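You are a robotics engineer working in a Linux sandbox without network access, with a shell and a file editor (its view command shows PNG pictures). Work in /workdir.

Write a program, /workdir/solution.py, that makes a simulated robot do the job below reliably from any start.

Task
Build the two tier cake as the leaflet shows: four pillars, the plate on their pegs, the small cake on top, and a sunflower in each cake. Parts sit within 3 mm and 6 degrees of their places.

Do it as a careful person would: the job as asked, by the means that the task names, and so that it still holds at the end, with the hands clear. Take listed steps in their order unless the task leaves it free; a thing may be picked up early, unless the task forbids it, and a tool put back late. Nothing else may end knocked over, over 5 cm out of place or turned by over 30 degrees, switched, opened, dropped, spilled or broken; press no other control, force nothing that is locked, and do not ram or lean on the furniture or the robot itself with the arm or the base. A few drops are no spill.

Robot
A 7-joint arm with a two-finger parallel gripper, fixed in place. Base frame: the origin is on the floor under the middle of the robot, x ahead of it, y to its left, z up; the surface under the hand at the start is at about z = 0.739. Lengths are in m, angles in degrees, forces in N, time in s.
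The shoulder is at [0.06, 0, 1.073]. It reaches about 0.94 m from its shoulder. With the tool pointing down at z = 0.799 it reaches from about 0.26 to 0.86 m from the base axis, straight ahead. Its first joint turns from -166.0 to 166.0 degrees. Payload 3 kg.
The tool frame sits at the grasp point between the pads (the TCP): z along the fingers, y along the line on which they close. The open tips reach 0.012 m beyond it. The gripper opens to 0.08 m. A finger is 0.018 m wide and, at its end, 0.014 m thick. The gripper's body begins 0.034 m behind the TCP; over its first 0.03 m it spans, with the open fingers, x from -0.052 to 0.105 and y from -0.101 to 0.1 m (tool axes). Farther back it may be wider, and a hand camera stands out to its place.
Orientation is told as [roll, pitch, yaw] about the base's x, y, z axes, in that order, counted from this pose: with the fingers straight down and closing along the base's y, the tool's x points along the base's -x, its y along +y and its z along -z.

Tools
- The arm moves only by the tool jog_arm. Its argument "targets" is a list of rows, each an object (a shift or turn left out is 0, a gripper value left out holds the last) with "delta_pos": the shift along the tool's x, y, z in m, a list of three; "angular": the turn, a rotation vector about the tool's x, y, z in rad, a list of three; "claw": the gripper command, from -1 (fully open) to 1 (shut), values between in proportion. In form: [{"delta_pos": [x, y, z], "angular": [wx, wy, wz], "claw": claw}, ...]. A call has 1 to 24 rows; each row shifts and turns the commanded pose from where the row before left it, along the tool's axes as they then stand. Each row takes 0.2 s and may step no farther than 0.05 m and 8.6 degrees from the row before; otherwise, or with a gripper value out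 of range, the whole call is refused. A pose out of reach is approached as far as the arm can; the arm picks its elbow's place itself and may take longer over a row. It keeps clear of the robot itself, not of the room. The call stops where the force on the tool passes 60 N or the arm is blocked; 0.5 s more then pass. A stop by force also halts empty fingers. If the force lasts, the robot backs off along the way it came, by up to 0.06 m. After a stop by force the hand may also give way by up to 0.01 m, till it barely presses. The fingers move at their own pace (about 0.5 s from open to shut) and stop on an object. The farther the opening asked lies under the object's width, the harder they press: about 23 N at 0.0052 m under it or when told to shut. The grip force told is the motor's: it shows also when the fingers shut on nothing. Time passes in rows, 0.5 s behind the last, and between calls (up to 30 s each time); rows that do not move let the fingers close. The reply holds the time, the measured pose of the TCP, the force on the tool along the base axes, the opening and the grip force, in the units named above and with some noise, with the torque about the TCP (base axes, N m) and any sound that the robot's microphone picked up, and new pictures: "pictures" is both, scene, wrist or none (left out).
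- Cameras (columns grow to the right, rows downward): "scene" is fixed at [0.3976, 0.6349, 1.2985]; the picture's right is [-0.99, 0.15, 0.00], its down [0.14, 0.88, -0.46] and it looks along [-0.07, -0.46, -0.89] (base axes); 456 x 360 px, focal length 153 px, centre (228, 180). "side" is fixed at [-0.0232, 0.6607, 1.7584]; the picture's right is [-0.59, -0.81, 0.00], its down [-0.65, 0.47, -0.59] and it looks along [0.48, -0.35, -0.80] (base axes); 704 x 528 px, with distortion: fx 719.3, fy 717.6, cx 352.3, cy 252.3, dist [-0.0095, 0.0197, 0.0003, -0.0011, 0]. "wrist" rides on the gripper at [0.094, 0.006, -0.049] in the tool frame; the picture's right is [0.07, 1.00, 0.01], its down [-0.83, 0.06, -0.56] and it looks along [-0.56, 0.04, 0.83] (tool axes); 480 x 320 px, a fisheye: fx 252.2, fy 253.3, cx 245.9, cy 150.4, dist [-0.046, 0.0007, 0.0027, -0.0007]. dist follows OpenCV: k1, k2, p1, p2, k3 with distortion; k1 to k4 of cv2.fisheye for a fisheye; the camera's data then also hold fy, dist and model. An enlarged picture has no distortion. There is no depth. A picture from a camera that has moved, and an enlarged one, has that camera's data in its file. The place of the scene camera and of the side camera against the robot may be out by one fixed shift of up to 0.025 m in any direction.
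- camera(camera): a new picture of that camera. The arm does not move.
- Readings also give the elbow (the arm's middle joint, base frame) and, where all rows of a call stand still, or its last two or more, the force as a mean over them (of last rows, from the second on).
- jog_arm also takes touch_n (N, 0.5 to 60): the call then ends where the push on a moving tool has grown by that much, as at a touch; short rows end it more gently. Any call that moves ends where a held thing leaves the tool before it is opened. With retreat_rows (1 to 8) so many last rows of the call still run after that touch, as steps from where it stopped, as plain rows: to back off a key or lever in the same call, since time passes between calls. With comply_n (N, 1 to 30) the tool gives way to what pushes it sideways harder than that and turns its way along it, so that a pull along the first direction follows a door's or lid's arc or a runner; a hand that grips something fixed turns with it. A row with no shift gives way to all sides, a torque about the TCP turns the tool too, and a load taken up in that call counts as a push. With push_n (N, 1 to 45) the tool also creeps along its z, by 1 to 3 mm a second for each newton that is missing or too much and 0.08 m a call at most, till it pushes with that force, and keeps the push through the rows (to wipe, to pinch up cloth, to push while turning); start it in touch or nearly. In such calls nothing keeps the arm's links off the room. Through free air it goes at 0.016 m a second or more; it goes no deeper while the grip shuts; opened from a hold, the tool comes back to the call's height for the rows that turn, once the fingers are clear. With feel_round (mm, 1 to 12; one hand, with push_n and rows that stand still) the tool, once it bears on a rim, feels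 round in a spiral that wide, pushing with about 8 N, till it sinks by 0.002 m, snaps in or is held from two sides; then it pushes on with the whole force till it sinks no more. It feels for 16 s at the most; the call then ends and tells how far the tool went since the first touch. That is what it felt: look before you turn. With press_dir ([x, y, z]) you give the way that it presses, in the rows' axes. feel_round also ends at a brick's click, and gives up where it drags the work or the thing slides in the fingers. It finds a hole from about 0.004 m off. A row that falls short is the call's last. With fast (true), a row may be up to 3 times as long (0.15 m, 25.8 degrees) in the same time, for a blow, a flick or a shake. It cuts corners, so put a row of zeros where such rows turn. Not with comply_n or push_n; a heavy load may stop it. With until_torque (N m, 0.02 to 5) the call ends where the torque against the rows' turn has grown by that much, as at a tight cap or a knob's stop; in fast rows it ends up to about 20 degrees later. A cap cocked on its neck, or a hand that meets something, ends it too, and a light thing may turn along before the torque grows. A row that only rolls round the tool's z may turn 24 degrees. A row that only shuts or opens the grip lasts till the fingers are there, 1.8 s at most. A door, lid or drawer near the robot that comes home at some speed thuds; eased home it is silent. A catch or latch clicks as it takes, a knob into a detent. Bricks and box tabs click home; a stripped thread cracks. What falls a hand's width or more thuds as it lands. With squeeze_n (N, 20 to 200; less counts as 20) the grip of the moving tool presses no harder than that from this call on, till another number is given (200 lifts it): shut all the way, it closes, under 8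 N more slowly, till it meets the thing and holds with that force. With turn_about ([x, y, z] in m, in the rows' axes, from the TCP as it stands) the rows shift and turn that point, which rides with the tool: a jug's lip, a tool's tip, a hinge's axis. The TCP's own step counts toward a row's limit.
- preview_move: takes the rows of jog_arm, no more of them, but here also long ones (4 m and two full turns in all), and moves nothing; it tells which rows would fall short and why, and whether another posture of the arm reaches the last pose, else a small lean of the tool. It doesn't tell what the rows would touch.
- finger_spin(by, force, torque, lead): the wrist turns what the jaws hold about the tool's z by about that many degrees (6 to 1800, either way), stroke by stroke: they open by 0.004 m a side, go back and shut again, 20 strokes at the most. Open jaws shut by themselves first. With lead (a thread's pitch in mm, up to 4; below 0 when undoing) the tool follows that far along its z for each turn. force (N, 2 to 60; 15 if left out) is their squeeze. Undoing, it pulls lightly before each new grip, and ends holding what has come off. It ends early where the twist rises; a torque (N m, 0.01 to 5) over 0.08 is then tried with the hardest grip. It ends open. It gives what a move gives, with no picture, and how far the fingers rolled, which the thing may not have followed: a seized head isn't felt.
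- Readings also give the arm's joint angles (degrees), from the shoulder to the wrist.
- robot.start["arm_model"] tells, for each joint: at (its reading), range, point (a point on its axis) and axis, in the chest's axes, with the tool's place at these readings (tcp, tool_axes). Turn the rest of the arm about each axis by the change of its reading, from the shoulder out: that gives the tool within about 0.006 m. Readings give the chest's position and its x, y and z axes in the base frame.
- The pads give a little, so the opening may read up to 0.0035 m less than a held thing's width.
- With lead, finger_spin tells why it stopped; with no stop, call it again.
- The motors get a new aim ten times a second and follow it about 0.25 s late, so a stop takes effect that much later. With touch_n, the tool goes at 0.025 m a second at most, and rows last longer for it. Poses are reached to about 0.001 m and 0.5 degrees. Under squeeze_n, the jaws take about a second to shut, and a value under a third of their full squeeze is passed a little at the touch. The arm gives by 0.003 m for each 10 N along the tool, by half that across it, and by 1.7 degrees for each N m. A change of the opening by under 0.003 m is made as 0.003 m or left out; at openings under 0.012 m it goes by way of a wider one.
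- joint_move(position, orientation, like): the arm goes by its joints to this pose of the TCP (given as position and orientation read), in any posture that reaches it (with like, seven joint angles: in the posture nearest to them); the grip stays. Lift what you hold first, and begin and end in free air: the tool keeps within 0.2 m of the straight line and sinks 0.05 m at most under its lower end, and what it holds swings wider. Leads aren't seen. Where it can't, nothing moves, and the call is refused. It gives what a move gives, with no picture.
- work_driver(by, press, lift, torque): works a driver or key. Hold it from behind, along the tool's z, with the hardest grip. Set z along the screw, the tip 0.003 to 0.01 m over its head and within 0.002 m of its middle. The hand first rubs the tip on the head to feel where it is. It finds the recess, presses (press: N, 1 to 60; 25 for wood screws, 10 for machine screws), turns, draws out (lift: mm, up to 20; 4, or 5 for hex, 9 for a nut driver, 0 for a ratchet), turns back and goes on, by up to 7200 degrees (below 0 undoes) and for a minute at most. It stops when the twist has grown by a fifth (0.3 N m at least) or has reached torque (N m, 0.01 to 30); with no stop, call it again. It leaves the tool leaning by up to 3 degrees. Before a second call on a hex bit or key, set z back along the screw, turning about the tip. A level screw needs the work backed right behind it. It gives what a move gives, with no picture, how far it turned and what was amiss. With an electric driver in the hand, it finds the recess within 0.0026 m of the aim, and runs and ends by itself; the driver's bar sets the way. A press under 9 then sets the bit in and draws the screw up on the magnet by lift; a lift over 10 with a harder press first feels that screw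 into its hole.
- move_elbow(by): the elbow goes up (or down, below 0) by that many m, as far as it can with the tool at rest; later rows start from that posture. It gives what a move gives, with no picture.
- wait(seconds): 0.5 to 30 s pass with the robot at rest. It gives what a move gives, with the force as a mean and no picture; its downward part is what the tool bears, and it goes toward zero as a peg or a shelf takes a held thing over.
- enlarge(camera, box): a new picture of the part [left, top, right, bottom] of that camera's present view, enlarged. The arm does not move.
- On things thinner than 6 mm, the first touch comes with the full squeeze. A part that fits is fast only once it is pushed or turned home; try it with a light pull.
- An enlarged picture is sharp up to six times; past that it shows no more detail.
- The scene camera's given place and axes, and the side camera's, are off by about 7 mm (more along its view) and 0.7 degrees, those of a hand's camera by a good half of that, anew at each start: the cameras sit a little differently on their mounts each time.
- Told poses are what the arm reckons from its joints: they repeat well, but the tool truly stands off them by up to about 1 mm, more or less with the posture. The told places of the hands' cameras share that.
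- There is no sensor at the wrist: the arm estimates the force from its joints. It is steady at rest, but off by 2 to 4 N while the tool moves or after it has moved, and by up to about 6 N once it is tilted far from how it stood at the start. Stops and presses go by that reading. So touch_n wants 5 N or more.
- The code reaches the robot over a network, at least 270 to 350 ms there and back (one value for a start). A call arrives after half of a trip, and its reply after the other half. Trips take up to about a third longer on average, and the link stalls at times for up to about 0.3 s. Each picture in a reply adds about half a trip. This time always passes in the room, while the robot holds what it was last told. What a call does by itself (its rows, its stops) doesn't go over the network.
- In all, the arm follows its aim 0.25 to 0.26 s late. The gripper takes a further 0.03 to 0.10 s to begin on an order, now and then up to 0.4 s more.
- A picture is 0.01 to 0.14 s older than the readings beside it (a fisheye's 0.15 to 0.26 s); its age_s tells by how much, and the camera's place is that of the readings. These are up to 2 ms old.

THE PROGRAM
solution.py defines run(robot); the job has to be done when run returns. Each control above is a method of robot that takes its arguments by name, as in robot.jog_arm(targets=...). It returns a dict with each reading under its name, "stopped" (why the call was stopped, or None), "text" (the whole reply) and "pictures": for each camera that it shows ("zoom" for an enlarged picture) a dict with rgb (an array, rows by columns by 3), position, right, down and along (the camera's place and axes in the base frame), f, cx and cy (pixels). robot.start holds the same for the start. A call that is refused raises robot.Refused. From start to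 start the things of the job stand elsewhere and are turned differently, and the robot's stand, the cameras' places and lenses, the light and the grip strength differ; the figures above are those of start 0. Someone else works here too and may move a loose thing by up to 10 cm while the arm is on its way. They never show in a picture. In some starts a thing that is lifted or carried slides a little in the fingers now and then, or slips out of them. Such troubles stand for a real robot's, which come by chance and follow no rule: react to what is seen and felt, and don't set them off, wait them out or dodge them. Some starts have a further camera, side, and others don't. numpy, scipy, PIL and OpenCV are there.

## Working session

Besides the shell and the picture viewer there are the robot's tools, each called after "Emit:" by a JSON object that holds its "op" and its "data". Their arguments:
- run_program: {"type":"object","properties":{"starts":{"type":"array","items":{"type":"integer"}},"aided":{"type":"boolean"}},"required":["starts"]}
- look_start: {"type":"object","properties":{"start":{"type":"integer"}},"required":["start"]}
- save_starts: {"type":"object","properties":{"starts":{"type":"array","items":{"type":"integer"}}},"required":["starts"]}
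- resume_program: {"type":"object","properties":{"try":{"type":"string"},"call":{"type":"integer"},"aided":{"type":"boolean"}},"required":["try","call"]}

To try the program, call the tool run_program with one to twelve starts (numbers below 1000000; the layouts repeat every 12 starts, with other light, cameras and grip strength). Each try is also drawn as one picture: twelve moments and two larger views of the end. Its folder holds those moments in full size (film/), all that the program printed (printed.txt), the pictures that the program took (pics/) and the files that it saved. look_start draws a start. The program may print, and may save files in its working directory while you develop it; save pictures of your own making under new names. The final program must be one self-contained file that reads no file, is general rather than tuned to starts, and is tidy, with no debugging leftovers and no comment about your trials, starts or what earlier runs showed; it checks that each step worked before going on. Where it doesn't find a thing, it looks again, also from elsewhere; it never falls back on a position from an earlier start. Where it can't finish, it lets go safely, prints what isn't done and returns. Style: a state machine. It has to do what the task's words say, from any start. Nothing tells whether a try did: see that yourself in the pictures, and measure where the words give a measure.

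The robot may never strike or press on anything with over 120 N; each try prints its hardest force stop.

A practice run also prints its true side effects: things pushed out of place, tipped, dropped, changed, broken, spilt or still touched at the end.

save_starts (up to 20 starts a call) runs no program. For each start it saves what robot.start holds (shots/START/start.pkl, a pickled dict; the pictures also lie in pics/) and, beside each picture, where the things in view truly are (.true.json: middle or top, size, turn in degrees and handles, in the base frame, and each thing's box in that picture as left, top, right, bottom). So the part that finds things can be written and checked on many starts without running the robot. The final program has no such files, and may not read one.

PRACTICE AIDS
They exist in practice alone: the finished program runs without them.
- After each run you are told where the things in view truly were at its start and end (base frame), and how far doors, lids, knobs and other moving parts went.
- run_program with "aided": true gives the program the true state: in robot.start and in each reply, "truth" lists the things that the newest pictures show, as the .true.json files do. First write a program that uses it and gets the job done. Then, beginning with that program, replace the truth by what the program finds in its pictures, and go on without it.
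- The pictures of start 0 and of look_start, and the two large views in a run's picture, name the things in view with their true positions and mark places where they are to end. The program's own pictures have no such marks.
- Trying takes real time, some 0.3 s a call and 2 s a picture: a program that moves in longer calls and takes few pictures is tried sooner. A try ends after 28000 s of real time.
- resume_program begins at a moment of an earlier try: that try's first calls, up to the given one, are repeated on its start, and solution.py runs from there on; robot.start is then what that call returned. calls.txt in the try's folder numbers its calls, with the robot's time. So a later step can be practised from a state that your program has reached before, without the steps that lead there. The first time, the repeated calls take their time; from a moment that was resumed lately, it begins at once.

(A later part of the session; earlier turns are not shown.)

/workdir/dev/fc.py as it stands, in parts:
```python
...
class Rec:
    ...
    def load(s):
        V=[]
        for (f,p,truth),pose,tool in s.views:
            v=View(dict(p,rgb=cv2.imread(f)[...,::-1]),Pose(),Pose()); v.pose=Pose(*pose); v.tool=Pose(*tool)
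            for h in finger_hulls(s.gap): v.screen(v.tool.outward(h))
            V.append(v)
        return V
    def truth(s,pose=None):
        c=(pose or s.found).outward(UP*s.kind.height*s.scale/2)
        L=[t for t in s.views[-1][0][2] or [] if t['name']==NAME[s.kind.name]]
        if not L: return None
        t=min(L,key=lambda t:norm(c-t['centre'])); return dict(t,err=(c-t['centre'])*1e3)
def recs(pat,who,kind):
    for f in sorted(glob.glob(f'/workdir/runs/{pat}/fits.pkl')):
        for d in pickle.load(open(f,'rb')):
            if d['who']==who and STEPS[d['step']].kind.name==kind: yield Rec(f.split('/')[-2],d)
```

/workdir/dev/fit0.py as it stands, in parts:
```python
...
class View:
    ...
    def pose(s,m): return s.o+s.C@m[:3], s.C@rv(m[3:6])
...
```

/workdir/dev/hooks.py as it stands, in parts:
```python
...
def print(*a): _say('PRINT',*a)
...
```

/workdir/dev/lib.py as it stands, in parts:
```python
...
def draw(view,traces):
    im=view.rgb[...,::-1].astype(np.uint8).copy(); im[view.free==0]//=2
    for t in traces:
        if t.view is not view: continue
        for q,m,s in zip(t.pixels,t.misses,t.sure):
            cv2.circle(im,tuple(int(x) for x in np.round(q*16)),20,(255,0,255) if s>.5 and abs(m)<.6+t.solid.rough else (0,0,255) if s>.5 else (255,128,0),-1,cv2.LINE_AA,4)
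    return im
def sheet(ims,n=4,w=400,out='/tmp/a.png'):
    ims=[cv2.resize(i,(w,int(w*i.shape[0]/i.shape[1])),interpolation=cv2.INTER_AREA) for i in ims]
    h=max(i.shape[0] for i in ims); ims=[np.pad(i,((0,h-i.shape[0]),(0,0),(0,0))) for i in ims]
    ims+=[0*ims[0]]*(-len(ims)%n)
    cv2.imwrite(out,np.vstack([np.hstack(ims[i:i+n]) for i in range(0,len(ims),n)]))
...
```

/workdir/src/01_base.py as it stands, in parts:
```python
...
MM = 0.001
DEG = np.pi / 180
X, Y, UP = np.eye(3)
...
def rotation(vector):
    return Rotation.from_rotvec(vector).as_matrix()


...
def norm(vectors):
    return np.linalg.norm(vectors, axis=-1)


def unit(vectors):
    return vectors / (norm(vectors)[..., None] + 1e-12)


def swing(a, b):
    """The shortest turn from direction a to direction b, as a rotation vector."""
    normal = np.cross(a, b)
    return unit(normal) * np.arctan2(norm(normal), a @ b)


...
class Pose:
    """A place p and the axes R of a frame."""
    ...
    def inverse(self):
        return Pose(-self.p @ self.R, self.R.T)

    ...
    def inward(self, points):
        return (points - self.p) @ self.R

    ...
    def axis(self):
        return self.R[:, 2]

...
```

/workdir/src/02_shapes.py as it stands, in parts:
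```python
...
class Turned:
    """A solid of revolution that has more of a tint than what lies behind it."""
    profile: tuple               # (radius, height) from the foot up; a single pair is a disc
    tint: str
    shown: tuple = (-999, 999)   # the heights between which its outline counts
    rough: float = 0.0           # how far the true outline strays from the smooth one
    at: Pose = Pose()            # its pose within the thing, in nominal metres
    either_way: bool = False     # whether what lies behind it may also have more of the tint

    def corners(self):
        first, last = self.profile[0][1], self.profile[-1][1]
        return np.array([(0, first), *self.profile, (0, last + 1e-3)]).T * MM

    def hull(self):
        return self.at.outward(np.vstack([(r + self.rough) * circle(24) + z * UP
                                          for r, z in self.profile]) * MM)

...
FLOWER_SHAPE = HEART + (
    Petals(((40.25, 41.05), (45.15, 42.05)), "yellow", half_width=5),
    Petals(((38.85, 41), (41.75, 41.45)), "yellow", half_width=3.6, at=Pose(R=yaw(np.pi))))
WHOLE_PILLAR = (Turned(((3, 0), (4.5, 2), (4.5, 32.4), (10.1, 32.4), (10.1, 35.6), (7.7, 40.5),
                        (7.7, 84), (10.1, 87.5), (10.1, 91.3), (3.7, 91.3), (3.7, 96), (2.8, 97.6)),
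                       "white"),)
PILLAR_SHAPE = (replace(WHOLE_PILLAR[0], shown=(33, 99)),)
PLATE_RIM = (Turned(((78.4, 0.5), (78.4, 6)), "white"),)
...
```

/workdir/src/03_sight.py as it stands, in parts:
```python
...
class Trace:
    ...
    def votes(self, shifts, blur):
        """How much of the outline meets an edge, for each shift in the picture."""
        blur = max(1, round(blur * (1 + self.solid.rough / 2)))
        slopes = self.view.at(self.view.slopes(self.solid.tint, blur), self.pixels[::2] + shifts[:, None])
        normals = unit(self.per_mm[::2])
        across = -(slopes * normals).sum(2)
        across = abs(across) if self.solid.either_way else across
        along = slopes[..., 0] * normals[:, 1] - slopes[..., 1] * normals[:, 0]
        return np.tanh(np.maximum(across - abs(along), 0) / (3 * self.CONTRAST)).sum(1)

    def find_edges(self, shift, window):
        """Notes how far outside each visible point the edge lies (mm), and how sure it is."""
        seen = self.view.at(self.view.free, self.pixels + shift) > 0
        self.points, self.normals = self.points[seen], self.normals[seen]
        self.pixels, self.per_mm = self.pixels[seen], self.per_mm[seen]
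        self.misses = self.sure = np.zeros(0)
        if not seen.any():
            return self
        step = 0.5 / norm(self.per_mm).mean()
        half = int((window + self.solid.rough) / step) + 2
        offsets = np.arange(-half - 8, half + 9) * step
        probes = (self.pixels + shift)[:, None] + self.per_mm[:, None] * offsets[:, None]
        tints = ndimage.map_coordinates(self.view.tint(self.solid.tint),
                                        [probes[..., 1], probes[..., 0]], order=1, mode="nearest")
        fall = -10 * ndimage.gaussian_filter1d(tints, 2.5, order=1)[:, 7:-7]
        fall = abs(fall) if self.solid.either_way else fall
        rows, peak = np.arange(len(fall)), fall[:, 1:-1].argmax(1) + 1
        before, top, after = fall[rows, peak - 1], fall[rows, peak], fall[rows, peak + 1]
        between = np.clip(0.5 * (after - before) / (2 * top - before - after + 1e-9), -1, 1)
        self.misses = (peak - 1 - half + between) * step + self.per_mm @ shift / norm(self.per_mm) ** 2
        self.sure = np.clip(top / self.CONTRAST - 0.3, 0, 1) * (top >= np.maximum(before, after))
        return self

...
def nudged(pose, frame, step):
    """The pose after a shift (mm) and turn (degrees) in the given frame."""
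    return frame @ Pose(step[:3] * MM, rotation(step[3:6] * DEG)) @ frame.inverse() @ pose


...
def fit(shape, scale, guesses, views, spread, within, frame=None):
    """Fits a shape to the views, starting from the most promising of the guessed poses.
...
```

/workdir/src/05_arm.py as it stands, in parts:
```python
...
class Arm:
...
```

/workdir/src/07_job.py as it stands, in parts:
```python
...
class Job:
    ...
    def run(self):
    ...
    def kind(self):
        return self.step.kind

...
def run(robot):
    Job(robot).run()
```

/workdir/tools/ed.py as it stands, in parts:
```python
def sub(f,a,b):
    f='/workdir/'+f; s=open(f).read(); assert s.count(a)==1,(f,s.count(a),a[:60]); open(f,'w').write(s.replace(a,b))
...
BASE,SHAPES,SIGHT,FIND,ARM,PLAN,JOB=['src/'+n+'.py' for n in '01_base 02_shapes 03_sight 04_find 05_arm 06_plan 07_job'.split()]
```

```bash
cd /workdir && cat mk mr tools/ed.py tools/lg; ls dev tools; cat dev/hooks.py 2>/dev/null | head -200
```

```text
#!/bin/bash
cd /workdir; cat src/*.py dev/hooks.py "$@" > solution.py; python -c "import solution"
#!/bin/bash
# mr run call [extra.py]: solution.py that resumes at a state of an earlier run
cd /workdir; python - $1 $2 <<'P'
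import pickle,sys,zlib
b=zlib.compress(pickle.dumps(pickle.load(open(f'runs/{sys.argv[1]}/snap.pkl','rb'))[int(sys.argv[2])]))
open('/tmp/res.py','w').write(f'\n_START=lambda rec:_resume(rec,{b!r})\n')
P
shift 2; ./mk /tmp/res.py "$@"
def sub(f,a,b):
    f='/workdir/'+f; s=open(f).read(); assert s.count(a)==1,(f,s.count(a),a[:60]); open(f,'w').write(s.replace(a,b))
def between(f,a,z,b):
    f='/workdir/'+f; s=open(f).read(); assert s.count(a)==1,(f,s.count(a),a[:60]); i=s.index(a); j=s.index(z,i+len(a)) if z else len(s); open(f,'w').write(s[:i]+b+s[j:])
BASE,SHAPES,SIGHT,FIND,ARM,PLAN,JOB=['src/'+n+'.py' for n in '01_base 02_shapes 03_sight 04_find 05_arm 06_plan 07_job'.split()]
#!/bin/bash
# lg run [from-pattern] [to-pattern]
sed -n "/${2:-CAL}/,\${p;/${3:-ZZZ}/q}" /workdir/runs/$1/log.txt | sed -E "s/ wait 0 .* gap/ w/; s/stopped in row ([0-9]+): the held thing left.*/LEFT r\1/; s/stopped in row ([0-9]+): the force on the tool changed.*/TOUCH r\1/; s/\{'touch_n': ([0-9]+)\}/t\1/; s/ +j-?[0-9]+,-?[0-9]+$//; s/, / /g; s/  +/ /g; s/ jog_//" | awk '/ w /{printf " |%s %s",$4,$5; next}{printf "\n%s",substr($0,1,170)}END{print ""}'
dev:
base.py
cache.py
col.py
d1.py
d2.py
d3.py
d4.py
d5.py
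d6.py
d7.py
d8.py
d9.py
e1.py
e10.py
e11.py
e12.py
e13.py
e14.py
e2.py
e3.py
e4.py
e5.py
e6.py
e7.py
e8.py
e9.py
fc.py
fit0.py
hooks.py
lib.py
prof.py
prof2.py
replay.py
sw.py
sweeps.pkl
t1.py
t2.py
t3.py
t4.py
t5.py

tools:
chart.py
ed.py
lg
mont.py
show.py
summ.py


# ======================= DEV HOOKS =======================
import pickle as _pk, time as _time, traceback as _tb
np.set_printoptions(precision=2,suppress=True,linewidth=250)
_LOG=[]; _CLK=[0.]; _TRUTH={}
def _say(*a): _LOG.append('%6.1f '%_CLK[0]+' '.join(str(x) for x in a))
_print=print
def print(*a): _say('PRINT',*a)
class _Rec:
    def __init__(s,r): s.r=r; s.start=r.start; s.Refused=r.Refused; s.tape=[('start',None,s.strip(r.start))]; s.truth(r.start)
    def strip(s,r): return dict(r,pictures={k:{a:b for a,b in p.items() if a!='rgb'} for k,p in r.get('pictures',{}).items()})
    def truth(s,r):
        for t in r.get('truth') or []:
            L=_TRUTH.setdefault(t['name'],[]); c=np.array(t['centre'])
            if not any(norm(c-x)<.0016 for x in L):
                L.append(c)
                if _CLK[0]>0: _say('    true',t['name'],t['centre'],'yaw',t['yaw'],'tilt',t['tilt'],t['foot_top_z'])
    def __getattr__(s,n):
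        def call(**k):
            r=getattr(s.r,n)(**k); s.tape.append((n,k,s.strip(r))); _CLK[0]=r.get('clock',_CLK[0])
            if 'position' in r:
                extra=[l for l in r['text'].split('\n') if l.split(':')[0] not in('clock','position','orientation','wrist_force','moment','finger_gap','gripper_force','joint angles','elbow','chest position','chest axes','mean force',"joints allow a turn about the tool's z of")]
                _say(' #%d'%(len(s.tape)-1),n[:4],len(k.get('targets',[])),{a:b for a,b in k.items() if a not in('targets','position','orientation','like')} or '',r['position'],r['orientation'],'F',r['wrist_force'],'gap',r['finger_gap'],r['gripper_force'],(r['stopped'] or '')[:60],[e for e in extra if not e.startswith('stopped')] or '','j%d,%d'%(r['joint angles'][0],r['joint angles'][2]))
            elif n=='preview_move' and 'short' in r['text']: _say('  preview',r['text'][:200])
            s.truth(r); return r
        return call
def _report(F):
    d={}
    for t in F.traces: d.setdefault(t.solid.profile[0][0],[]).append(t)
    return f"q {F.quality:.2f} p {F.pose.p*1e3} tilt {swing(UP,F.pose.axis)[:2]/DEG} hd {F.pose.heading/DEG:.1f} "+' '.join(f"{k}:{agreement(v):.2f}/{sum(len(t.sure) for t in v)}" for k,v in d.items())
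_fit=fit; _NF=[0]; _ONFIT=[]; _GF=[]
def fit(shape,scale,guesses,views,*a,**k):
    import sys
    F=_fit(shape,scale,guesses,views,*a,**k); _NF[0]+=1; who=sys._getframe(1).f_code.co_name
    if not views[0].squash: _say('  fit%d'%_NF[0],who,_report(F),'moved',(F.pose.p-guesses[0].p)*1e3)
    if who=='check_grip': _GF.append((F.error,_NF[0],views[0].squash,F.quality))
    for f in _ONFIT: f(_NF[0],who,F,(shape,scale,guesses,views)+a,k)
    return F
def _wrap(name):
    f=getattr(Job,name)
    def g(s,*a,**k):
        if name!='check_grip':
            _say('STATE',name,s.step and s.step.name,'call',len(s.robot.tape)-1)
            if name in('find','carry','insert','release','pick','verify','recover'):
                d={k:v for k,v in s.__dict__.items() if k not in('robot','arm','eye','chart','spots','built','survey')}
                _SNAP[len(s.robot.tape)-1]=(name,_flat(d),_flat({k.name:v for k,v in s.spots.items()}),_flat({STEPS.index(k):v for k,v in s.built.items()}),_flat(s.eye.mount),_flat(s.eye.bracket),s.chart and s.chart.fixtures)
        r=f(s,*a,**k)
        if name=='calibrate': _say('  CAL',s.cake.p*1e3,s.cake.heading/DEG,'S %.4f'%s.scale,'table %.4f'%s.table,s.eye.mount.p*1e3,rotation_vector(s.eye.mount.R)/DEG)
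        if name=='sweep':
            for kk,sp in s.spots.items(): _say('  SPOTS',kk.name,[(p.p*1e3).round().astype(int).tolist() for p in sp])
        if name=='check_grip' and s.held: _say('  held',s.held.p*1e3,'axis',s.held.axis[:2]/DEG,'tcp in part',s.held.inverse().p*1e3/s.scale,'err %.2f fit%d sq %.3f q %.2f'%min(_GF),'%d/%d'%(_GF.index(min(_GF)),len(_GF))); _GF.clear()
        return r
    g.__name__=name; setattr(Job,name,g)
_SNAP={}
def _flat(x): return ('P',x.p,x.R) if isinstance(x,Pose) else {k:_flat(v) for k,v in x.items()} if isinstance(x,dict) else [_flat(v) for v in x] if isinstance(x,list) else x
def _full(x): return Pose(x[1],x[2]) if isinstance(x,tuple) and len(x)==3 and isinstance(x[0],str) else {k:_full(v) for k,v in x.items()} if isinstance(x,dict) else [_full(v) for v in x] if isinstance(x,list) else x
for _n,_f in list(vars(Job).items()):
    if _n=='check_grip' or (callable(_f) and (_f.__doc__ or '').split(':')[0].isupper()): _wrap(_n)
def _resume(rec,blob):
    name,d,spots,built,mount,bracket,fix=_pk.loads(__import__('zlib').decompress(blob))
    rec.start=rec.wait(seconds=.5)
    j=Job(rec); j.__dict__.update(_full(d)); j.spots={k:_full(spots[k.name]) for k in(FLOWER,PILLAR,PLATE,SMALL_CAKE)}
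    j.built={STEPS[k]:_full(v) for k,v in built.items()}; j.eye.mount=_full(mount); j.eye.bracket=_full(bracket)
    j.chart=Chart([],j.table,j.scale); j.chart.fixtures=fix; j.survey=getattr(j,name); return j
_START=Job
def run(robot):
    rec=_Rec(robot)
    try: _START(rec).run()
    except StopIteration: pass
    except Exception: _say('CRASH',_tb.format_exc())
    finally:
        if not hasattr(type(robot),'offline_tape'):
            open('log.txt','w').write('\n'.join(_LOG)+'\n'); _pk.dump(rec.tape,open('tape.pkl','wb')); _pk.dump(_SNAP,open('snap.pkl','wb'))
```

```bash
cd /workdir && cat dev/fc.py dev/cache.py; echo ------; cat dev/e14.py; echo -----; cat dev/e13.py; echo ----; cat tools/show.py tools/summ.py
```

```text
import sys; exec(open('/workdir/dev/lib.py').read())
NAME={'sunflower':'sunflower pick','pillar':'white cake pillar','plate':'white separator plate','small cake':'red velvet top tier'}
class Rec:
    def __init__(s,run,d):
        s.__dict__.update(d); s.run=run; s.kind=STEPS[s.step].kind
        for k in('guess','found','cake'): setattr(s,k,d[k] and Pose(*d[k]))
    def load(s):
        V=[]
        for (f,p,truth),pose,tool in s.views:
            v=View(dict(p,rgb=cv2.imread(f)[...,::-1]),Pose(),Pose()); v.pose=Pose(*pose); v.tool=Pose(*tool)
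            for h in finger_hulls(s.gap): v.screen(v.tool.outward(h))
            V.append(v)
        return V
    def truth(s,pose=None):
        c=(pose or s.found).outward(UP*s.kind.height*s.scale/2)
        L=[t for t in s.views[-1][0][2] or [] if t['name']==NAME[s.kind.name]]
        if not L: return None
        t=min(L,key=lambda t:norm(c-t['centre'])); return dict(t,err=(c-t['centre'])*1e3)
def recs(pat,who,kind):
    for f in sorted(glob.glob(f'/workdir/runs/{pat}/fits.pkl')):
        for d in pickle.load(open(f,'rb')):
            if d['who']==who and STEPS[d['step']].kind.name==kind: yield Rec(f.split('/')[-2],d)
# cache.py run ... : keeps the arguments of a run's fits
import sys; sys.path.insert(0,'/workdir/dev')
from replay import *
for D in sys.argv[1:]:
    m=module(open(f'/workdir/runs/{D}/solution.py').read()); T=Tape(f'/workdir/runs/{D}'); out=[]; J=[]
    _look=m.Eye.look
    def look(s,*a,**k):
        v=_look(s,*a,**k); v.src=(T.files[T.k-1],list(T.t[T.i][2]['pictures'].values())[0],T.t[T.i][2].get('truth')); return v
    m.Eye.look=look; m._START=lambda r:(J.append(m.Job(r)),J[0])[1]
    P=lambda p:p and (p.p,p.R)
    def on(n,who,F,a,k):
        j=J[0]
        if who=='check_grip' and out and out[-1]['views'][0][0][0]==a[3][0].src[0]: return
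        out.append(dict(n=n,who=who,step=m.STEPS.index(j.step),scale=a[1],guess=P(a[2][0]),found=P(F.pose),q=F.quality,gap=j.arm.gap,squeeze=j.arm.squeeze,cake=P(j.cake),t=m._CLK[0],
            built={m.STEPS.index(s):P(p) for s,p in j.built.items()},views=[(v.src,P(v.pose),P(v.tool)) for v in a[3]]))
        if j.troubles>2: raise StopIteration
    m._ONFIT.append(on); m.run(T); pickle.dump(out,open(f'/workdir/runs/{D}/fits.pkl','wb'))
------
exec(open('dev/e13.py').read().split('for K,K2')[0]); K=K2=0
for run,p in list(picks.items())[int(sys.argv[1])::2]:
    v=p.load()[0]; I=measured_icing(p.found,p.scale,v); r=list(recs(run,'check_grip','small cake'))[0]
    v=r.load()[0]; held=v.tool.inverse()@r.guess; side=np.sign(held.p[1]); out=[]
    for a in range(-45,46,15):
      for b in (-30,-15,0,15):
        v.J=v.tool@Pose(0*UP,yaw(a*DEG)@rotation(-X*side*b*DEG)); F,sq=grip_fit(SMALL_CAKE_SHAPE+(I,),r,v,held,(0,),[3,3,3,4,5,3]); out.append((round(float(F.error),3),a,b,round(float(F.pose.tilt/DEG),1)))
    print(run[-2:],'side',side,'body',round(wrap(Pose(R=v.tool.R@FINGERS_DOWN).heading/DEG-r.truth()['yaw'],90)),'T',r.truth()['tilt'],sorted(out)[:2],[o for o in out if o[1:3]==(0,0)])
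-----
exec(open('dev/e12.py').read().split('ims=[]')[0])
def pixels(self,points):
    q=self.J.inward(points) if self.squash else 0
    return self.lens.pixels(self.pose.inward(self.J.outward(q*(1+self.squash*np.array([K,-1,K2]))) if self.squash else points))
View.pixels=pixels
for K,K2,flat in eval(sys.argv[1]):
    E=[]
    for run,p in picks.items():
        v=p.load()[0]; I=measured_icing(p.found,p.scale,v); R=list(recs(run,'check_grip','small cake'))[:3]
        held=Pose(*R[0].views[0][2]).inverse()@R[0].guess; side=np.sign(held.p[1])
        for r in R:
            v=r.load()[0]; v.J=v.tool@Pose(0*UP,rotation(-X*side*15*DEG*flat)); F,v.squash=grip_fit(SMALL_CAKE_SHAPE+(I,),r,v,held,(0,-7,7),[2,1.5,3,4,5,3]); held=v.tool.inverse()@F.pose
            t=r.truth(F.pose); E.append([F.error,F.quality,F.pose.tilt/DEG-t['tilt'],*(t['err']@v.tool.R*(1,side,1)),v.squash-1+(r.gap+Arm.PAD_GIVE*r.squeeze)/(r.kind.width*r.scale)])
    E=np.array(E); print(K,K2,flat,'%.3f'%E[:,0].mean(),E.mean(0)[1:],E.std(0)[1:])
----
# show.py run:fit,fit,... run:fit ...  -> /tmp/a.png
import sys; sys.path.insert(0,'/workdir/dev'); exec(open('/workdir/dev/lib.py').read())
from replay import *
ims=[]
for a in sys.argv[1:]:
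    D,ns=a.split(':'); ns=[int(n) for n in ns.split(',')]
    def on(n,who,F,args,k):
        if n in ns:
            for v in args[3]: im=draw(v,F.traces); cv2.putText(im,f'{D} {n} {who} {F.quality:.2f}',(5,20),0,.6,(0,255,0),2); ims.append(im)
        if n>=max(ns): raise StopIteration
    replay('/workdir/runs/'+D,on)
n=min(4,len(ims)) if len(ims)!=6 else 3; sheet(ims,n,min(720,1520//n))
import json,pickle,glob,os,sys
import numpy as np
ss=sorted([int(x) for x in os.listdir('shots')],key=lambda s:(s%12,s))
for s in ss:
    d=pickle.load(open(f'shots/{s}/start.pkl','rb'))
    seen={}
    for f in sorted(glob.glob(f'shots/{s}/pics/*.true.json')):
        for t in json.load(open(f))['things']:
            seen[(t['name'],tuple(t['centre']))]=t
    o=f"{s%12:2d} {s:3d} {'S' if 'side' in d['pictures'] else '-'} "
    for n in('large','sunfl','white sep','red v'):
        for t in sorted(seen.values(),key=lambda t:t['centre']):
            if t['name'].startswith(n):
                o+=f" {n[:3]} {t['centre'][0]:.3f},{t['centre'][1]:.3f}"+(f" T{t['tilt']}" if t['tilt'] else '')+(f" sz{t['size'][0]} y{t['yaw']:.0f}" if n=='large' else '')
    print(o)
```

```bash
cd /workdir && cat dev/e12.py dev/lib.py dev/replay.py
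```

```text
exec(open('dev/fc.py').read())
picks={r.run:r for r in recs('032_*','pick','small cake')}
def grip_fit(shape,r,view,held,pivots,spread):
    pads=view.tool@Pose(8*MM*UP); sq=1-(r.gap+Arm.PAD_GIVE*r.squeeze)/(r.kind.width*r.scale); fits=[]
    for view.squash in sq+np.linspace(-.03,.03,5):
        fits.append((fit(shape,r.scale,[nudged(view.tool@held,pads,np.r_[0,0,0,0,a,0]) for a in pivots],[view],spread,7,pads),view.squash))
    return min(fits,key=lambda f:f[0].error)
ims=[]
for run,p in picks.items():
    v=p.load()[0]; I=measured_icing(p.found,p.scale,v); y0=p.truth()['yaw']-p.found.heading/DEG
    R=list(recs(run,'check_grip','small cake'))[:3]; o='%s n%d %.2f T%s'%(run[-2:],len(I.angles),agreement([Trace(I,p.found,p.scale,v).find_edges(np.zeros(2),2)]),[r.truth()['tilt'] for r in R])
    for shape,piv in ((SMALL_CAKE_SHAPE,(0,-6,6,-12,12)),(SMALL_CAKE_SHAPE+(I,),(0,-6,6,-12,12))):
        held=Pose(*R[0].views[0][2]).inverse()@R[0].guess; o+=' |'
        for r in R:
            v=r.load()[0]; F,v.squash=grip_fit(shape,r,v,held,piv,[2,1.5,3,4,5,3]); held=v.tool.inverse()@F.pose; o+=' %.1f'%(F.pose.tilt/DEG)
        t=r.truth(F.pose); o+=' q%.2f e%s y%+.0f'%(F.quality,(t['err']@v.tool.R*(1,np.sign(held.p[1]),1)).round(1),wrap(F.pose.heading/DEG+y0-t['yaw'],360))
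    if run[-2:] in('69','61','71'): ims.append(draw(v,F.traces))
    print(o,'sq %.2f'%v.squash)
sheet(ims,3,480)
import glob, pickle, sys, time, os
for _f in sorted(glob.glob('/workdir/src/*.py')): exec(compile(open(_f).read(),_f,'exec'))
np.set_printoptions(precision=2,suppress=True,linewidth=200)
def load(f,mount=Pose()):
    p=pickle.load(open(f,'rb')); v=View(p,mount,Pose()); v.tool=Pose(p['tool_p'],p['tool_R']); v.truth=p.get('truth'); return v
def draw(view,traces):
    im=view.rgb[...,::-1].astype(np.uint8).copy(); im[view.free==0]//=2
    for t in traces:
        if t.view is not view: continue
        for q,m,s in zip(t.pixels,t.misses,t.sure):
            cv2.circle(im,tuple(int(x) for x in np.round(q*16)),20,(255,0,255) if s>.5 and abs(m)<.6+t.solid.rough else (0,0,255) if s>.5 else (255,128,0),-1,cv2.LINE_AA,4)
    return im
def sheet(ims,n=4,w=400,out='/tmp/a.png'):
    ims=[cv2.resize(i,(w,int(w*i.shape[0]/i.shape[1])),interpolation=cv2.INTER_AREA) for i in ims]
    h=max(i.shape[0] for i in ims); ims=[np.pad(i,((0,h-i.shape[0]),(0,0),(0,0))) for i in ims]
    ims+=[0*ims[0]]*(-len(ims)%n)
    cv2.imwrite(out,np.vstack([np.hstack(ims[i:i+n]) for i in range(0,len(ims),n)]))
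def report(F):
    d={}
    for t in F.traces: d.setdefault(t.solid.profile[0],[]).append(t)
    return f"q {F.quality:.2f} p {F.pose.p*1e3} tilt {swing(UP,F.pose.axis)[:2]/DEG} hd {F.pose.heading/DEG:.1f} "+' '.join(f"{k}:{agreement(v):.2f}/{np.median(np.concatenate([t.misses[t.sure>.5] for t in v]+[[0]])):.2f}" for k,v in d.items())
def tune(F,S):
    d={}
    for t in F.traces: d.setdefault(t.solid.profile,[]).append(t)
    for prof,ts in d.items():
        A=[];b=[]
        pr=np.array(prof,float)
        for t in ts:
            fr=F.pose@Pose(t.solid.at.p*S,t.solid.at.R); k=t.sure>.6
            P=fr.inward(t.points[k])/S*1e3; N=t.normals[k]@fr.R; r=norm(P[:,:2]); nr=(N[:,:2]*P[:,:2]).sum(1)/r
            j=norm(np.c_[r,P[:,2]][:,None]-pr).argmin(1); a=np.zeros((len(r),len(pr),2)); a[np.arange(len(r)),j]=np.c_[nr,N[:,2]]
            A.append(a.reshape(len(r),2*len(pr))); b.append(t.misses[k]/S)
        A=np.vstack(A); b=np.concatenate(b); w=np.ones(len(b))
        for i in range(20):
            x=np.linalg.solve((A.T*w)@A+.3*np.eye(A.shape[1]),(A.T*w)@b); w=1/(1+((b-A@x)/(.2+ts[0].solid.rough))**2)
        print('   ',[(round(float(u),2),round(float(v),2),int(n)) for (u,v),n in zip(pr+x.reshape(-1,2),(A[:,::2]!=0).sum(0))],'mad %.2f'%np.median(abs(b-A@x)))
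"""replay(folder, onfit, code=None): runs a try's program again on its recorded replies"""
import pickle, glob, cv2, sys, types, numpy as np
class Tape:
    offline_tape=True
    class Refused(Exception): pass
    def __init__(s,D):
        s.t=pickle.load(open(D+'/tape.pkl','rb')); s.i=0; s.start=s.t[0][2]
        s.files=[f for f in sorted(glob.glob(D+'/pics/*.png'),key=lambda f:int(f.split('/')[-1].split('_')[0])) if '/000_' not in f]; s.k=0; s.last=s.start
    def __getattr__(s,n):
        def call(**k):
            pic=n in('camera','enlarge')
            if s.i+1>=len(s.t): raise StopIteration
            if not pic and s.t[s.i+1][0]!=n: return s.last if n!='preview_move' else {'text':''}
            s.i+=1
            while pic and s.t[s.i][0] not in('camera','enlarge'):
                s.i+=1
                if s.i>=len(s.t): raise StopIteration
            r=s.t[s.i][2]
            if 'position' in r: s.last=r
            r=dict(r,pictures={a:dict(p) for a,p in r['pictures'].items()})
            for p in r['pictures'].values(): p['rgb']=cv2.imread(s.files[s.k])[...,::-1]; s.k+=1
            return r
        return call
def current(): return ''.join(open(f).read() for f in sorted(glob.glob('/workdir/src/*.py')))+open('/workdir/dev/hooks.py').read()
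def module(code):
    m=types.ModuleType('sol'); sys.modules['sol']=m; exec(compile(code,'sol','exec'),m.__dict__); return m
def replay(D,onfit=None,code=None,prep=None):
    m=module(code or open(D+'/solution.py').read())
    if onfit: m._ONFIT.append(onfit)
    if prep: prep(m)
    m.run(Tape(D)); return m
```

```bash
cd /workdir && cat > dev/e15.py <<'E'
exec(open('dev/fc.py').read())
P2=(replace(PILLAR_SHAPE[0],either_way=True),)
E={}
for r in recs('032_*','check_grip','pillar'):
    v=r.load()[0]; pads=v.tool@Pose(8*MM*UP); sight=pads@Pose(R=rotation(swing(X,unit(pads.inward(v.pose.p)))))
    if not r.truth(): continue
    o=[]
    for nm,shape,w in (('old',PILLAR_SHAPE,7),('ew7',P2,7),('ew0',P2,0.5),('old0',PILLAR_SHAPE,0.5)):
        F=fit(shape,r.scale,[r.guess],[v],[.01,1.5,1.5,2,3,2],w,sight); t=r.truth(F.pose)
        E.setdefault(nm,[]).append([F.quality,F.error,norm(t['err'][:2]),t['err'][2],F.pose.tilt/DEG-t['tilt'],norm(F.pose.p-r.guess.p)*1e3]); o.append(np.round(E[nm][-1],2).tolist())
    if min(x[0] for x in o)<.6 or max(x[5] for x in o)>1.8: print(r.run[-2:],r.n,*o)
for k,e in E.items(): e=np.array(e); print(k,len(e),np.median(e,0),np.percentile(abs(e),[3,97],axis=0).ravel())
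E
time python dev/e15.py
```

```text
62 54 [0.77, 0.2, 1.12, -0.41, 0.45, 2.19] [0.8, 0.18, 1.13, -0.42, 0.48, 2.21] [0.8, 0.18, 1.13, -0.42, 0.48, 2.21] [0.77, 0.2, 1.12, -0.41, 0.45, 2.19]
62 64 [0.76, 0.22, 1.25, -0.51, -0.04, 1.82] [0.8, 0.2, 1.25, -0.51, -0.05, 1.82] [0.8, 0.2, 1.25, -0.51, -0.05, 1.82] [0.76, 0.22, 1.25, -0.51, -0.04, 1.82]
63 54 [0.91, 0.11, 0.26, 0.58, 1.29, 2.02] [0.91, 0.11, 0.26, 0.58, 1.29, 2.02] [0.91, 0.11, 0.26, 0.58, 1.29, 2.02] [0.91, 0.11, 0.26, 0.58, 1.29, 2.02]
63 62 [0.67, 0.26, 0.52, -0.69, 1.18, 2.89] [0.69, 0.27, 0.48, -0.53, 0.92, 2.6] [0.69, 0.27, 0.48, -0.53, 0.92, 2.6] [0.67, 0.26, 0.52, -0.69, 1.18, 2.89]
63 63 [0.74, 0.2, 0.29, 0.07, -0.54, 2.95] [0.77, 0.18, 0.29, 0.07, -0.56, 2.93] [0.77, 0.18, 0.29, 0.07, -0.56, 2.93] [0.74, 0.2, 0.29, 0.07, -0.54, 2.95]
63 72 [0.57, 0.32, 0.55, 0.91, -0.46, 0.33] [0.69, 0.25, 0.55, 0.72, -0.59, 0.11] [0.69, 0.25, 0.55, 0.72, -0.59, 0.11] [0.65, 0.29, 1.01, -0.64, 1.29, 3.01]
64 44 [0.83, 0.37, 1.63, -0.65, 1.46, 2.88] [0.79, 0.37, 1.56, -0.67, 1.37, 2.73] [0.79, 0.37, 1.57, -0.67, 1.37, 2.74] [0.83, 0.37, 1.63, -0.65, 1.46, 2.88]
65 60 [0.77, 0.21, 0.44, -0.02, 0.4, 1.5] [0.65, 0.32, 0.64, -1.19, 2.09, 3.32] [0.65, 0.31, 0.63, -1.2, 2.08, 3.3] [0.77, 0.21, 0.44, -0.02, 0.4, 1.5]
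65 62 [0.47, 0.44, 2.45, 0.93, 1.06, 4.61] [0.76, 0.35, 0.28, 1.09, 0.79, 2.26] [0.76, 0.36, 0.3, 1.2, 1.05, 2.36] [0.45, 0.43, 1.32, 1.2, 2.13, 3.97]
65 63 [0.46, 0.44, 3.06, 0.3, -1.52, 0.46] [0.79, 0.37, 0.92, 0.56, 1.37, 5.13] [0.79, 0.37, 0.93, 0.56, 1.36, 5.11] [0.45, 0.41, 3.87, 0.2, -1.2, 1.47]
65 64 [0.48, 0.39, 0.81, 0.23, 0.25, 2.3] [0.76, 0.3, 0.59, 0.41, -1.2, 1.52] [0.76, 0.3, 0.59, 0.42, -1.19, 1.52] [0.48, 0.39, 0.86, 0.19, 0.27, 2.38]
65 70 [0.76, 0.2, 0.53, 0.74, 0.98, 0.66] [0.74, 0.27, 0.35, -0.38, 2.83, 2.75] [0.75, 0.26, 0.33, -0.4, 2.88, 2.8] [0.76, 0.2, 0.53, 0.74, 0.98, 0.66]
65 72 [0.5, 0.38, 0.74, 1.18, 1.85, 3.04] [0.66, 0.33, 0.87, -0.03, -0.11, 1.06] [0.66, 0.33, 0.87, -0.03, -0.11, 1.06] [0.5, 0.38, 0.74, 1.17, 1.83, 3.02]
65 73 [0.5, 0.34, 1.17, 2.19, -0.06, 1.82] [0.64, 0.28, 1.07, 2.25, -0.07, 1.74] [0.7, 0.29, 0.43, 0.05, 1.35, 3.68] [0.51, 0.33, 1.26, 2.21, 0.15, 2.05]
65 74 [0.61, 0.26, 0.39, 0.38, 0.98, 2.16] [0.8, 0.21, 0.5, -0.88, 1.65, 1.55] [0.8, 0.21, 0.49, -0.88, 1.67, 1.55] [0.61, 0.26, 0.38, 0.35, 0.96, 2.13]
65 82 [0.75, 0.2, 0.52, 0.6, 0.95, 0.71] [0.49, 0.43, 0.63, 0.83, 0.67, 0.21] [0.5, 0.43, 0.5, 0.85, 0.93, 0.57] [0.75, 0.2, 0.51, 0.6, 0.95, 0.71]
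65 84 [0.49, 0.42, 2.44, 0.63, 1.64, 3.84] [0.81, 0.3, 1.12, 0.49, -0.35, 0.95] [0.81, 0.3, 1.12, 0.49, -0.35, 0.95] [0.49, 0.42, 2.44, 0.63, 1.64, 3.84]
65 85 [0.39, 0.4, 0.44, -0.29, -0.68, 3.85] [0.8, 0.29, 1.05, -0.06, -1.86, 2.03] [0.81, 0.29, 1.12, -0.04, -1.99, 1.84] [0.31, 0.45, 1.81, -0.03, -1.81, 2.01]
65 86 [0.49, 0.41, 1.48, 0.43, -2.61, 0.28] [0.78, 0.32, 0.39, 0.34, -1.4, 2.67] [0.79, 0.32, 0.41, 0.34, -1.45, 2.6] [0.5, 0.41, 1.49, 0.44, -2.61, 0.32]
65 88 [0.78, 0.18, 0.39, 0.39, -1.44, 3.97] [0.77, 0.2, 0.39, 0.36, -1.49, 3.92] [0.77, 0.2, 0.39, 0.37, -1.51, 3.91] [0.78, 0.18, 0.39, 0.39, -1.44, 3.97]
65 134 [0.54, 0.33, 0.35, -0.12, -0.42, 0.34] [0.74, 0.26, 0.31, -0.07, -0.32, 0.56] [0.73, 0.26, 0.31, -0.07, -0.37, 0.46] [0.54, 0.33, 0.35, -0.12, -0.42, 0.34]
65 135 [0.51, 0.3, 0.8, 0.24, -0.76, 0.51] [0.7, 0.25, 0.72, -0.11, -0.3, 0.56] [0.71, 0.25, 0.73, -0.09, -0.35, 0.5] [0.51, 0.3, 0.83, 0.38, -0.71, 0.67]
68 42 [0.57, 0.32, 0.74, 1.29, 0.01, 0.92] [0.68, 0.24, 0.55, 0.97, -0.37, 0.29] [0.68, 0.24, 0.55, 0.97, -0.37, 0.29] [0.57, 0.32, 0.74, 1.29, 0.01, 0.92]
68 43 [0.61, 0.32, 0.79, -1.4, 2.6, 4.06] [0.77, 0.23, 0.52, 0.04, -0.19, 0.82] [0.77, 0.23, 0.52, 0.04, -0.19, 0.82] [0.61, 0.32, 0.79, -1.4, 2.6, 4.06]
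68 44 [0.61, 0.28, 1.02, -1.12, 0.01, 2.87] [0.73, 0.22, 0.96, 0.37, -1.17, 1.61] [0.73, 0.22, 0.96, 0.38, -1.17, 1.62] [0.61, 0.28, 1.02, -1.12, 0.01, 2.87]
68 62 [0.68, 0.43, 1.02, -0.32, 1.96, 3.56] [0.69, 0.26, 0.08, 0.39, -0.62, 0.47] [0.69, 0.26, 0.08, 0.39, -0.62, 0.47] [0.67, 0.43, 0.97, -0.33, 1.88, 3.45]
68 63 [0.65, 0.39, 1.22, -0.97, -1.79, 1.38] [0.71, 0.24, 0.81, -0.16, -0.88, 2.92] [0.71, 0.24, 0.81, -0.16, -0.87, 2.92] [0.58, 0.32, 0.83, -0.21, -0.78, 3.0]
68 64 [0.62, 0.28, 0.76, -0.09, -1.29, 2.55] [0.67, 0.26, 0.76, -0.03, -1.23, 2.61] [0.67, 0.26, 0.76, -0.03, -1.23, 2.61] [0.62, 0.28, 0.77, -0.09, -1.29, 2.53]
69 53 [0.61, 0.27, 1.0, 1.1, 0.8, 1.99] [0.73, 0.28, 0.87, 1.13, 0.62, 1.78] [0.73, 0.28, 0.87, 1.13, 0.62, 1.78] [0.61, 0.27, 1.0, 1.1, 0.8, 1.99]
69 54 [0.55, 0.27, 1.06, -0.06, 0.96, 1.35] [0.79, 0.23, 1.5, -0.83, 0.85, 1.3] [0.79, 0.23, 1.5, -0.83, 0.85, 1.3] [0.55, 0.27, 1.06, -0.06, 0.96, 1.35]
69 60 [0.82, 0.2, 0.81, -0.26, 1.91, 2.44] [0.82, 0.2, 0.78, -0.26, 1.86, 2.37] [0.82, 0.2, 0.78, -0.26, 1.86, 2.37] [0.82, 0.2, 0.81, -0.26, 1.91, 2.44]
69 62 [0.81, 0.17, 0.92, 0.64, -1.61, 1.92] [0.74, 0.21, 0.92, 0.63, -1.65, 1.91] [0.74, 0.21, 0.94, 0.65, -1.66, 1.89] [0.81, 0.17, 0.95, 0.66, -1.62, 1.9]
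69 64 [0.83, 0.13, 0.91, 0.6, 1.28, 2.05] [0.88, 0.11, 0.89, 0.59, 1.31, 2.08] [0.88, 0.11, 0.89, 0.59, 1.31, 2.08] [0.83, 0.13, 0.91, 0.6, 1.28, 2.04]
69 70 [0.74, 0.28, 0.56, -0.43, 0.41, 0.94] [0.72, 0.4, 1.65, -0.51, 2.18, 3.8] [0.74, 0.39, 1.65, -0.56, 2.19, 3.82] [0.74, 0.28, 0.56, -0.43, 0.41, 0.94]
70 62 [0.57, 0.3, 0.7, -0.58, -0.77, 0.6] [0.55, 0.33, 0.75, -0.7, -0.96, 0.33] [0.55, 0.33, 0.75, -0.7, -0.96, 0.33] [0.57, 0.3, 0.7, -0.58, -0.77, 0.6]
70 63 [0.54, 0.32, 0.64, -0.01, -0.6, 0.61] [0.63, 0.28, 0.69, -0.1, -0.61, 0.8] [0.63, 0.28, 0.68, -0.1, -0.61, 0.79] [0.53, 0.33, 0.63, -0.04, -0.7, 0.6]
70 64 [0.63, 0.28, 0.54, 1.72, 3.51, 4.43] [0.62, 0.29, 0.55, 1.73, 3.54, 4.47] [0.62, 0.29, 0.57, 1.74, 3.52, 4.48] [0.63, 0.28, 0.55, 1.72, 3.5, 4.43]
71 42 [0.52, 0.33, 0.95, 0.11, -0.31, 0.7] [0.82, 0.18, 1.1, -0.06, -0.78, 0.16] [0.82, 0.18, 1.1, -0.06, -0.78, 0.16] [0.52, 0.33, 0.95, 0.11, -0.31, 0.7]
71 43 [0.53, 0.32, 1.24, -0.06, -0.41, 0.22] [0.81, 0.17, 1.28, -0.07, -0.28, 0.34] [0.81, 0.17, 1.28, -0.07, -0.28, 0.34] [0.53, 0.32, 1.24, -0.06, -0.41, 0.22]
71 64 [0.86, 0.23, 2.23, -0.43, 0.66, 2.28] [0.85, 0.24, 2.24, -0.44, 0.68, 2.3] [0.85, 0.24, 2.22, -0.43, 0.7, 2.3] [0.86, 0.23, 2.22, -0.42, 0.67, 2.28]
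71 72 [0.49, 0.41, 1.73, -0.1, 0.54, 0.64] [0.69, 0.27, 2.04, -0.01, 0.16, 0.31] [0.69, 0.27, 2.04, -0.01, 0.16, 0.31] [0.49, 0.41, 1.73, -0.1, 0.54, 0.64]
71 73 [0.58, 0.37, 1.7, -0.13, -0.23, 0.76] [0.69, 0.31, 1.72, -0.1, -0.2, 0.78] [0.69, 0.31, 1.72, -0.1, -0.2, 0.78] [0.58, 0.37, 1.7, -0.13, -0.23, 0.76]
71 74 [0.73, 0.33, 2.98, -1.99, 1.78, 4.32] [0.88, 0.25, 2.44, -0.7, -0.41, 2.2] [0.88, 0.25, 2.43, -0.7, -0.4, 2.21] [0.73, 0.33, 2.98, -1.99, 1.78, 4.32]
old 186 [0.77 0.21 0.81 0.05 0.16 0.76] [0.49 0.12 0.25 0.03 0.02 0.07 0.9  0.41 2.18 1.19 1.88 3.84]
ew7 186 [0.79 0.2  0.81 0.02 0.1  0.87] [0.65 0.12 0.24 0.03 0.05 0.07 0.89 0.34 2.04 1.11 1.86 2.92]
ew0 186 [0.79 0.2  0.8  0.02 0.11 0.87] [0.65 0.12 0.24 0.03 0.05 0.07 0.89 0.34 2.04 1.07 1.88 3.09]
old0 186 [0.77 0.21 0.85 0.04 0.17 0.85] [0.5  0.12 0.25 0.03 0.02 0.07 0.9  0.41 2.09 1.2  1.9  3.62]
real	0m18.900s
user	0m18.693s
sys	0m0.222s
```

```bash
cd /workdir && python - <<'E'
exec(open('tools/ed.py').read())
sub(SHAPES,"    either_way: bool = False     # whether what lies behind it may also have more of the tint\n","    contrary: float = 0.0        # how much an edge counts with more of the tint outside it\n")
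sub(SIGHT,"across = abs(across) if self.solid.either_way else across","across = np.maximum(across, -self.solid.contrary * across)")
sub(SIGHT,"fall = abs(fall) if self.solid.either_way else fall","fall = np.maximum(fall, -self.solid.contrary * fall)")
E
cat > dev/e15.py <<'E'
exec(open('dev/fc.py').read())
E={}
for r in recs('032_*','check_grip','pillar'):
    v=r.load()[0]; pads=v.tool@Pose(8*MM*UP); sight=pads@Pose(R=rotation(swing(X,unit(pads.inward(v.pose.p)))))
    if not r.truth(): continue
    for c in (0,.4,.55,.7,1):
        F=fit((replace(PILLAR_SHAPE[0],contrary=c),),r.scale,[r.guess],[v],[.01,1.5,1.5,2,3,2],7,sight); t=r.truth(F.pose)
        E.setdefault(c,[]).append([F.quality,F.error,norm(t['err'][:2]),t['err'][2],F.pose.tilt/DEG-t['tilt']])
for k,e in E.items(): e=np.array(e); print(k,len(e),np.sort(e[:,0])[:4],np.sqrt((e**2).mean(0))[2:],abs(e).max(0)[2:])
E
time python dev/e15.py
```

```text
0 186 [0.39 0.46 0.47 0.48] [1.12 0.56 0.8 ] [3.06 2.19 3.51]
0.4 186 [0.44 0.52 0.53 0.54] [1.07 0.54 0.76] [2.49 2.2  3.51]
0.55 186 [0.49 0.52 0.54 0.54] [1.06 0.55 0.79] [2.49 2.22 3.51]
0.7 186 [0.52 0.56 0.56 0.58] [1.06 0.55 0.85] [2.54 2.23 3.51]
1 186 [0.49 0.55 0.62 0.63] [1.08 0.52 0.79] [2.58 2.25 3.54]
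real	0m21.985s
user	0m21.850s
sys	0m0.187s
```

```bash
cd /workdir && python - <<'E'
exec(open('tools/ed.py').read())
sub(SHAPES,"replace(WHOLE_PILLAR[0], shown=(33, 99)),)","replace(WHOLE_PILLAR[0], shown=(33, 99), contrary=0.6),)")
E
cat > dev/e16.py <<'E'
exec(open('dev/fc.py').read())
STEM=Turned(((4,2),(4,33),(17,37),(42,41),(17,42)),"green",shown=(3,32))
def gf(shape,r,v,pivots,spread):
    pads=v.tool@Pose(8*MM*UP); sight=pads@Pose(R=rotation(swing(X,unit(pads.inward(v.pose.p)))))
    sq=1-(r.gap+Arm.PAD_GIVE*r.squeeze)/(r.kind.width*r.scale); fits=[]
    for v.squash in sq+np.linspace(-.03,.03,3):
        fits.append((fit(shape,r.scale,[nudged(r.guess,pads,np.r_[0,0,0,0,a,0]) for a in pivots],[v],spread,7,sight),v.squash))
    F,v.squash=min(fits,key=lambda f:f[0].error); return F
E={}; ims=[]
for r in recs(sys.argv[1],'check_grip','sunflower'):
    v=r.load()[0]
    if not r.truth(): continue
    o=[]; h=v.tool.inverse()@r.guess
    for nm,shape,piv in (('old',FLOWER_SHAPE,(0,)),('piv',FLOWER_SHAPE,(0,-8,8,-16,16,-24,24)),('stem',FLOWER_SHAPE+(STEM,),(0,-8,8,-16,16,-24,24))):
        F=gf(shape,r,v,piv,[.01,1.5,1.5,2,3,2]); t=r.truth(F.pose)
        E.setdefault(nm,[]).append([F.quality,F.error,norm(t['err'][:2]),F.pose.tilt/DEG-t['tilt']]); o.append(np.round(E[nm][-1],2).tolist())
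    if min(x[0] for x in o)<.6 or max(abs(x[3]) for x in o)>2.5: print(r.run[-2:],r.n,'lean %d'%(np.arcsin(h.axis[0])/DEG),'T',t['tilt'],r.squeeze,*o); ims.append(draw(v,F.traces))
for k,e in E.items(): e=np.array(e); print(k,len(e),np.sort(e[:,0])[:4],np.median(abs(e),0))
sheet(ims[:15],5,300)
E
time python dev/e16.py '032_*'
```

```text
64 124 lean 22 T 20 7.6 [0.17, 0.46, 1.01, -18.52] [0.68, 0.35, 4.27, 2.07] [0.68, 0.35, 4.27, 2.07]
64 131 lean 22 T 47 0.1 [0.03, 0.51, 70.54, -44.91] [0.1, 0.5, 77.4, -22.91] [0.1, 0.5, 77.4, -22.91]
64 151 lean -29 T 48 5.8 [0.81, 0.27, 0.95, 0.13] [0.84, 0.24, 6.56, 13.79] [0.65, 0.3, 0.91, -0.15]
65 34 lean 35 T 0 0.0 [0.21, 0.49, 1.69, 1.57] [0.23, 0.49, 1.01, 5.58] [0.23, 0.49, 1.01, 5.58]
66 126 lean 44 T 47 4.1 [0.84, 0.23, 0.99, -1.64] [0.86, 0.25, 0.38, 3.24] [0.86, 0.25, 0.38, 3.24]
old 80 [0.03 0.17 0.21 0.74] [0.88 0.24 0.85 0.5 ]
piv 80 [0.1  0.23 0.68 0.75] [0.88 0.24 0.82 0.48]
stem 80 [0.1  0.23 0.65 0.65] [0.88 0.25 0.83 0.47]
real	0m49.800s
user	0m49.756s
sys	0m0.143s
```

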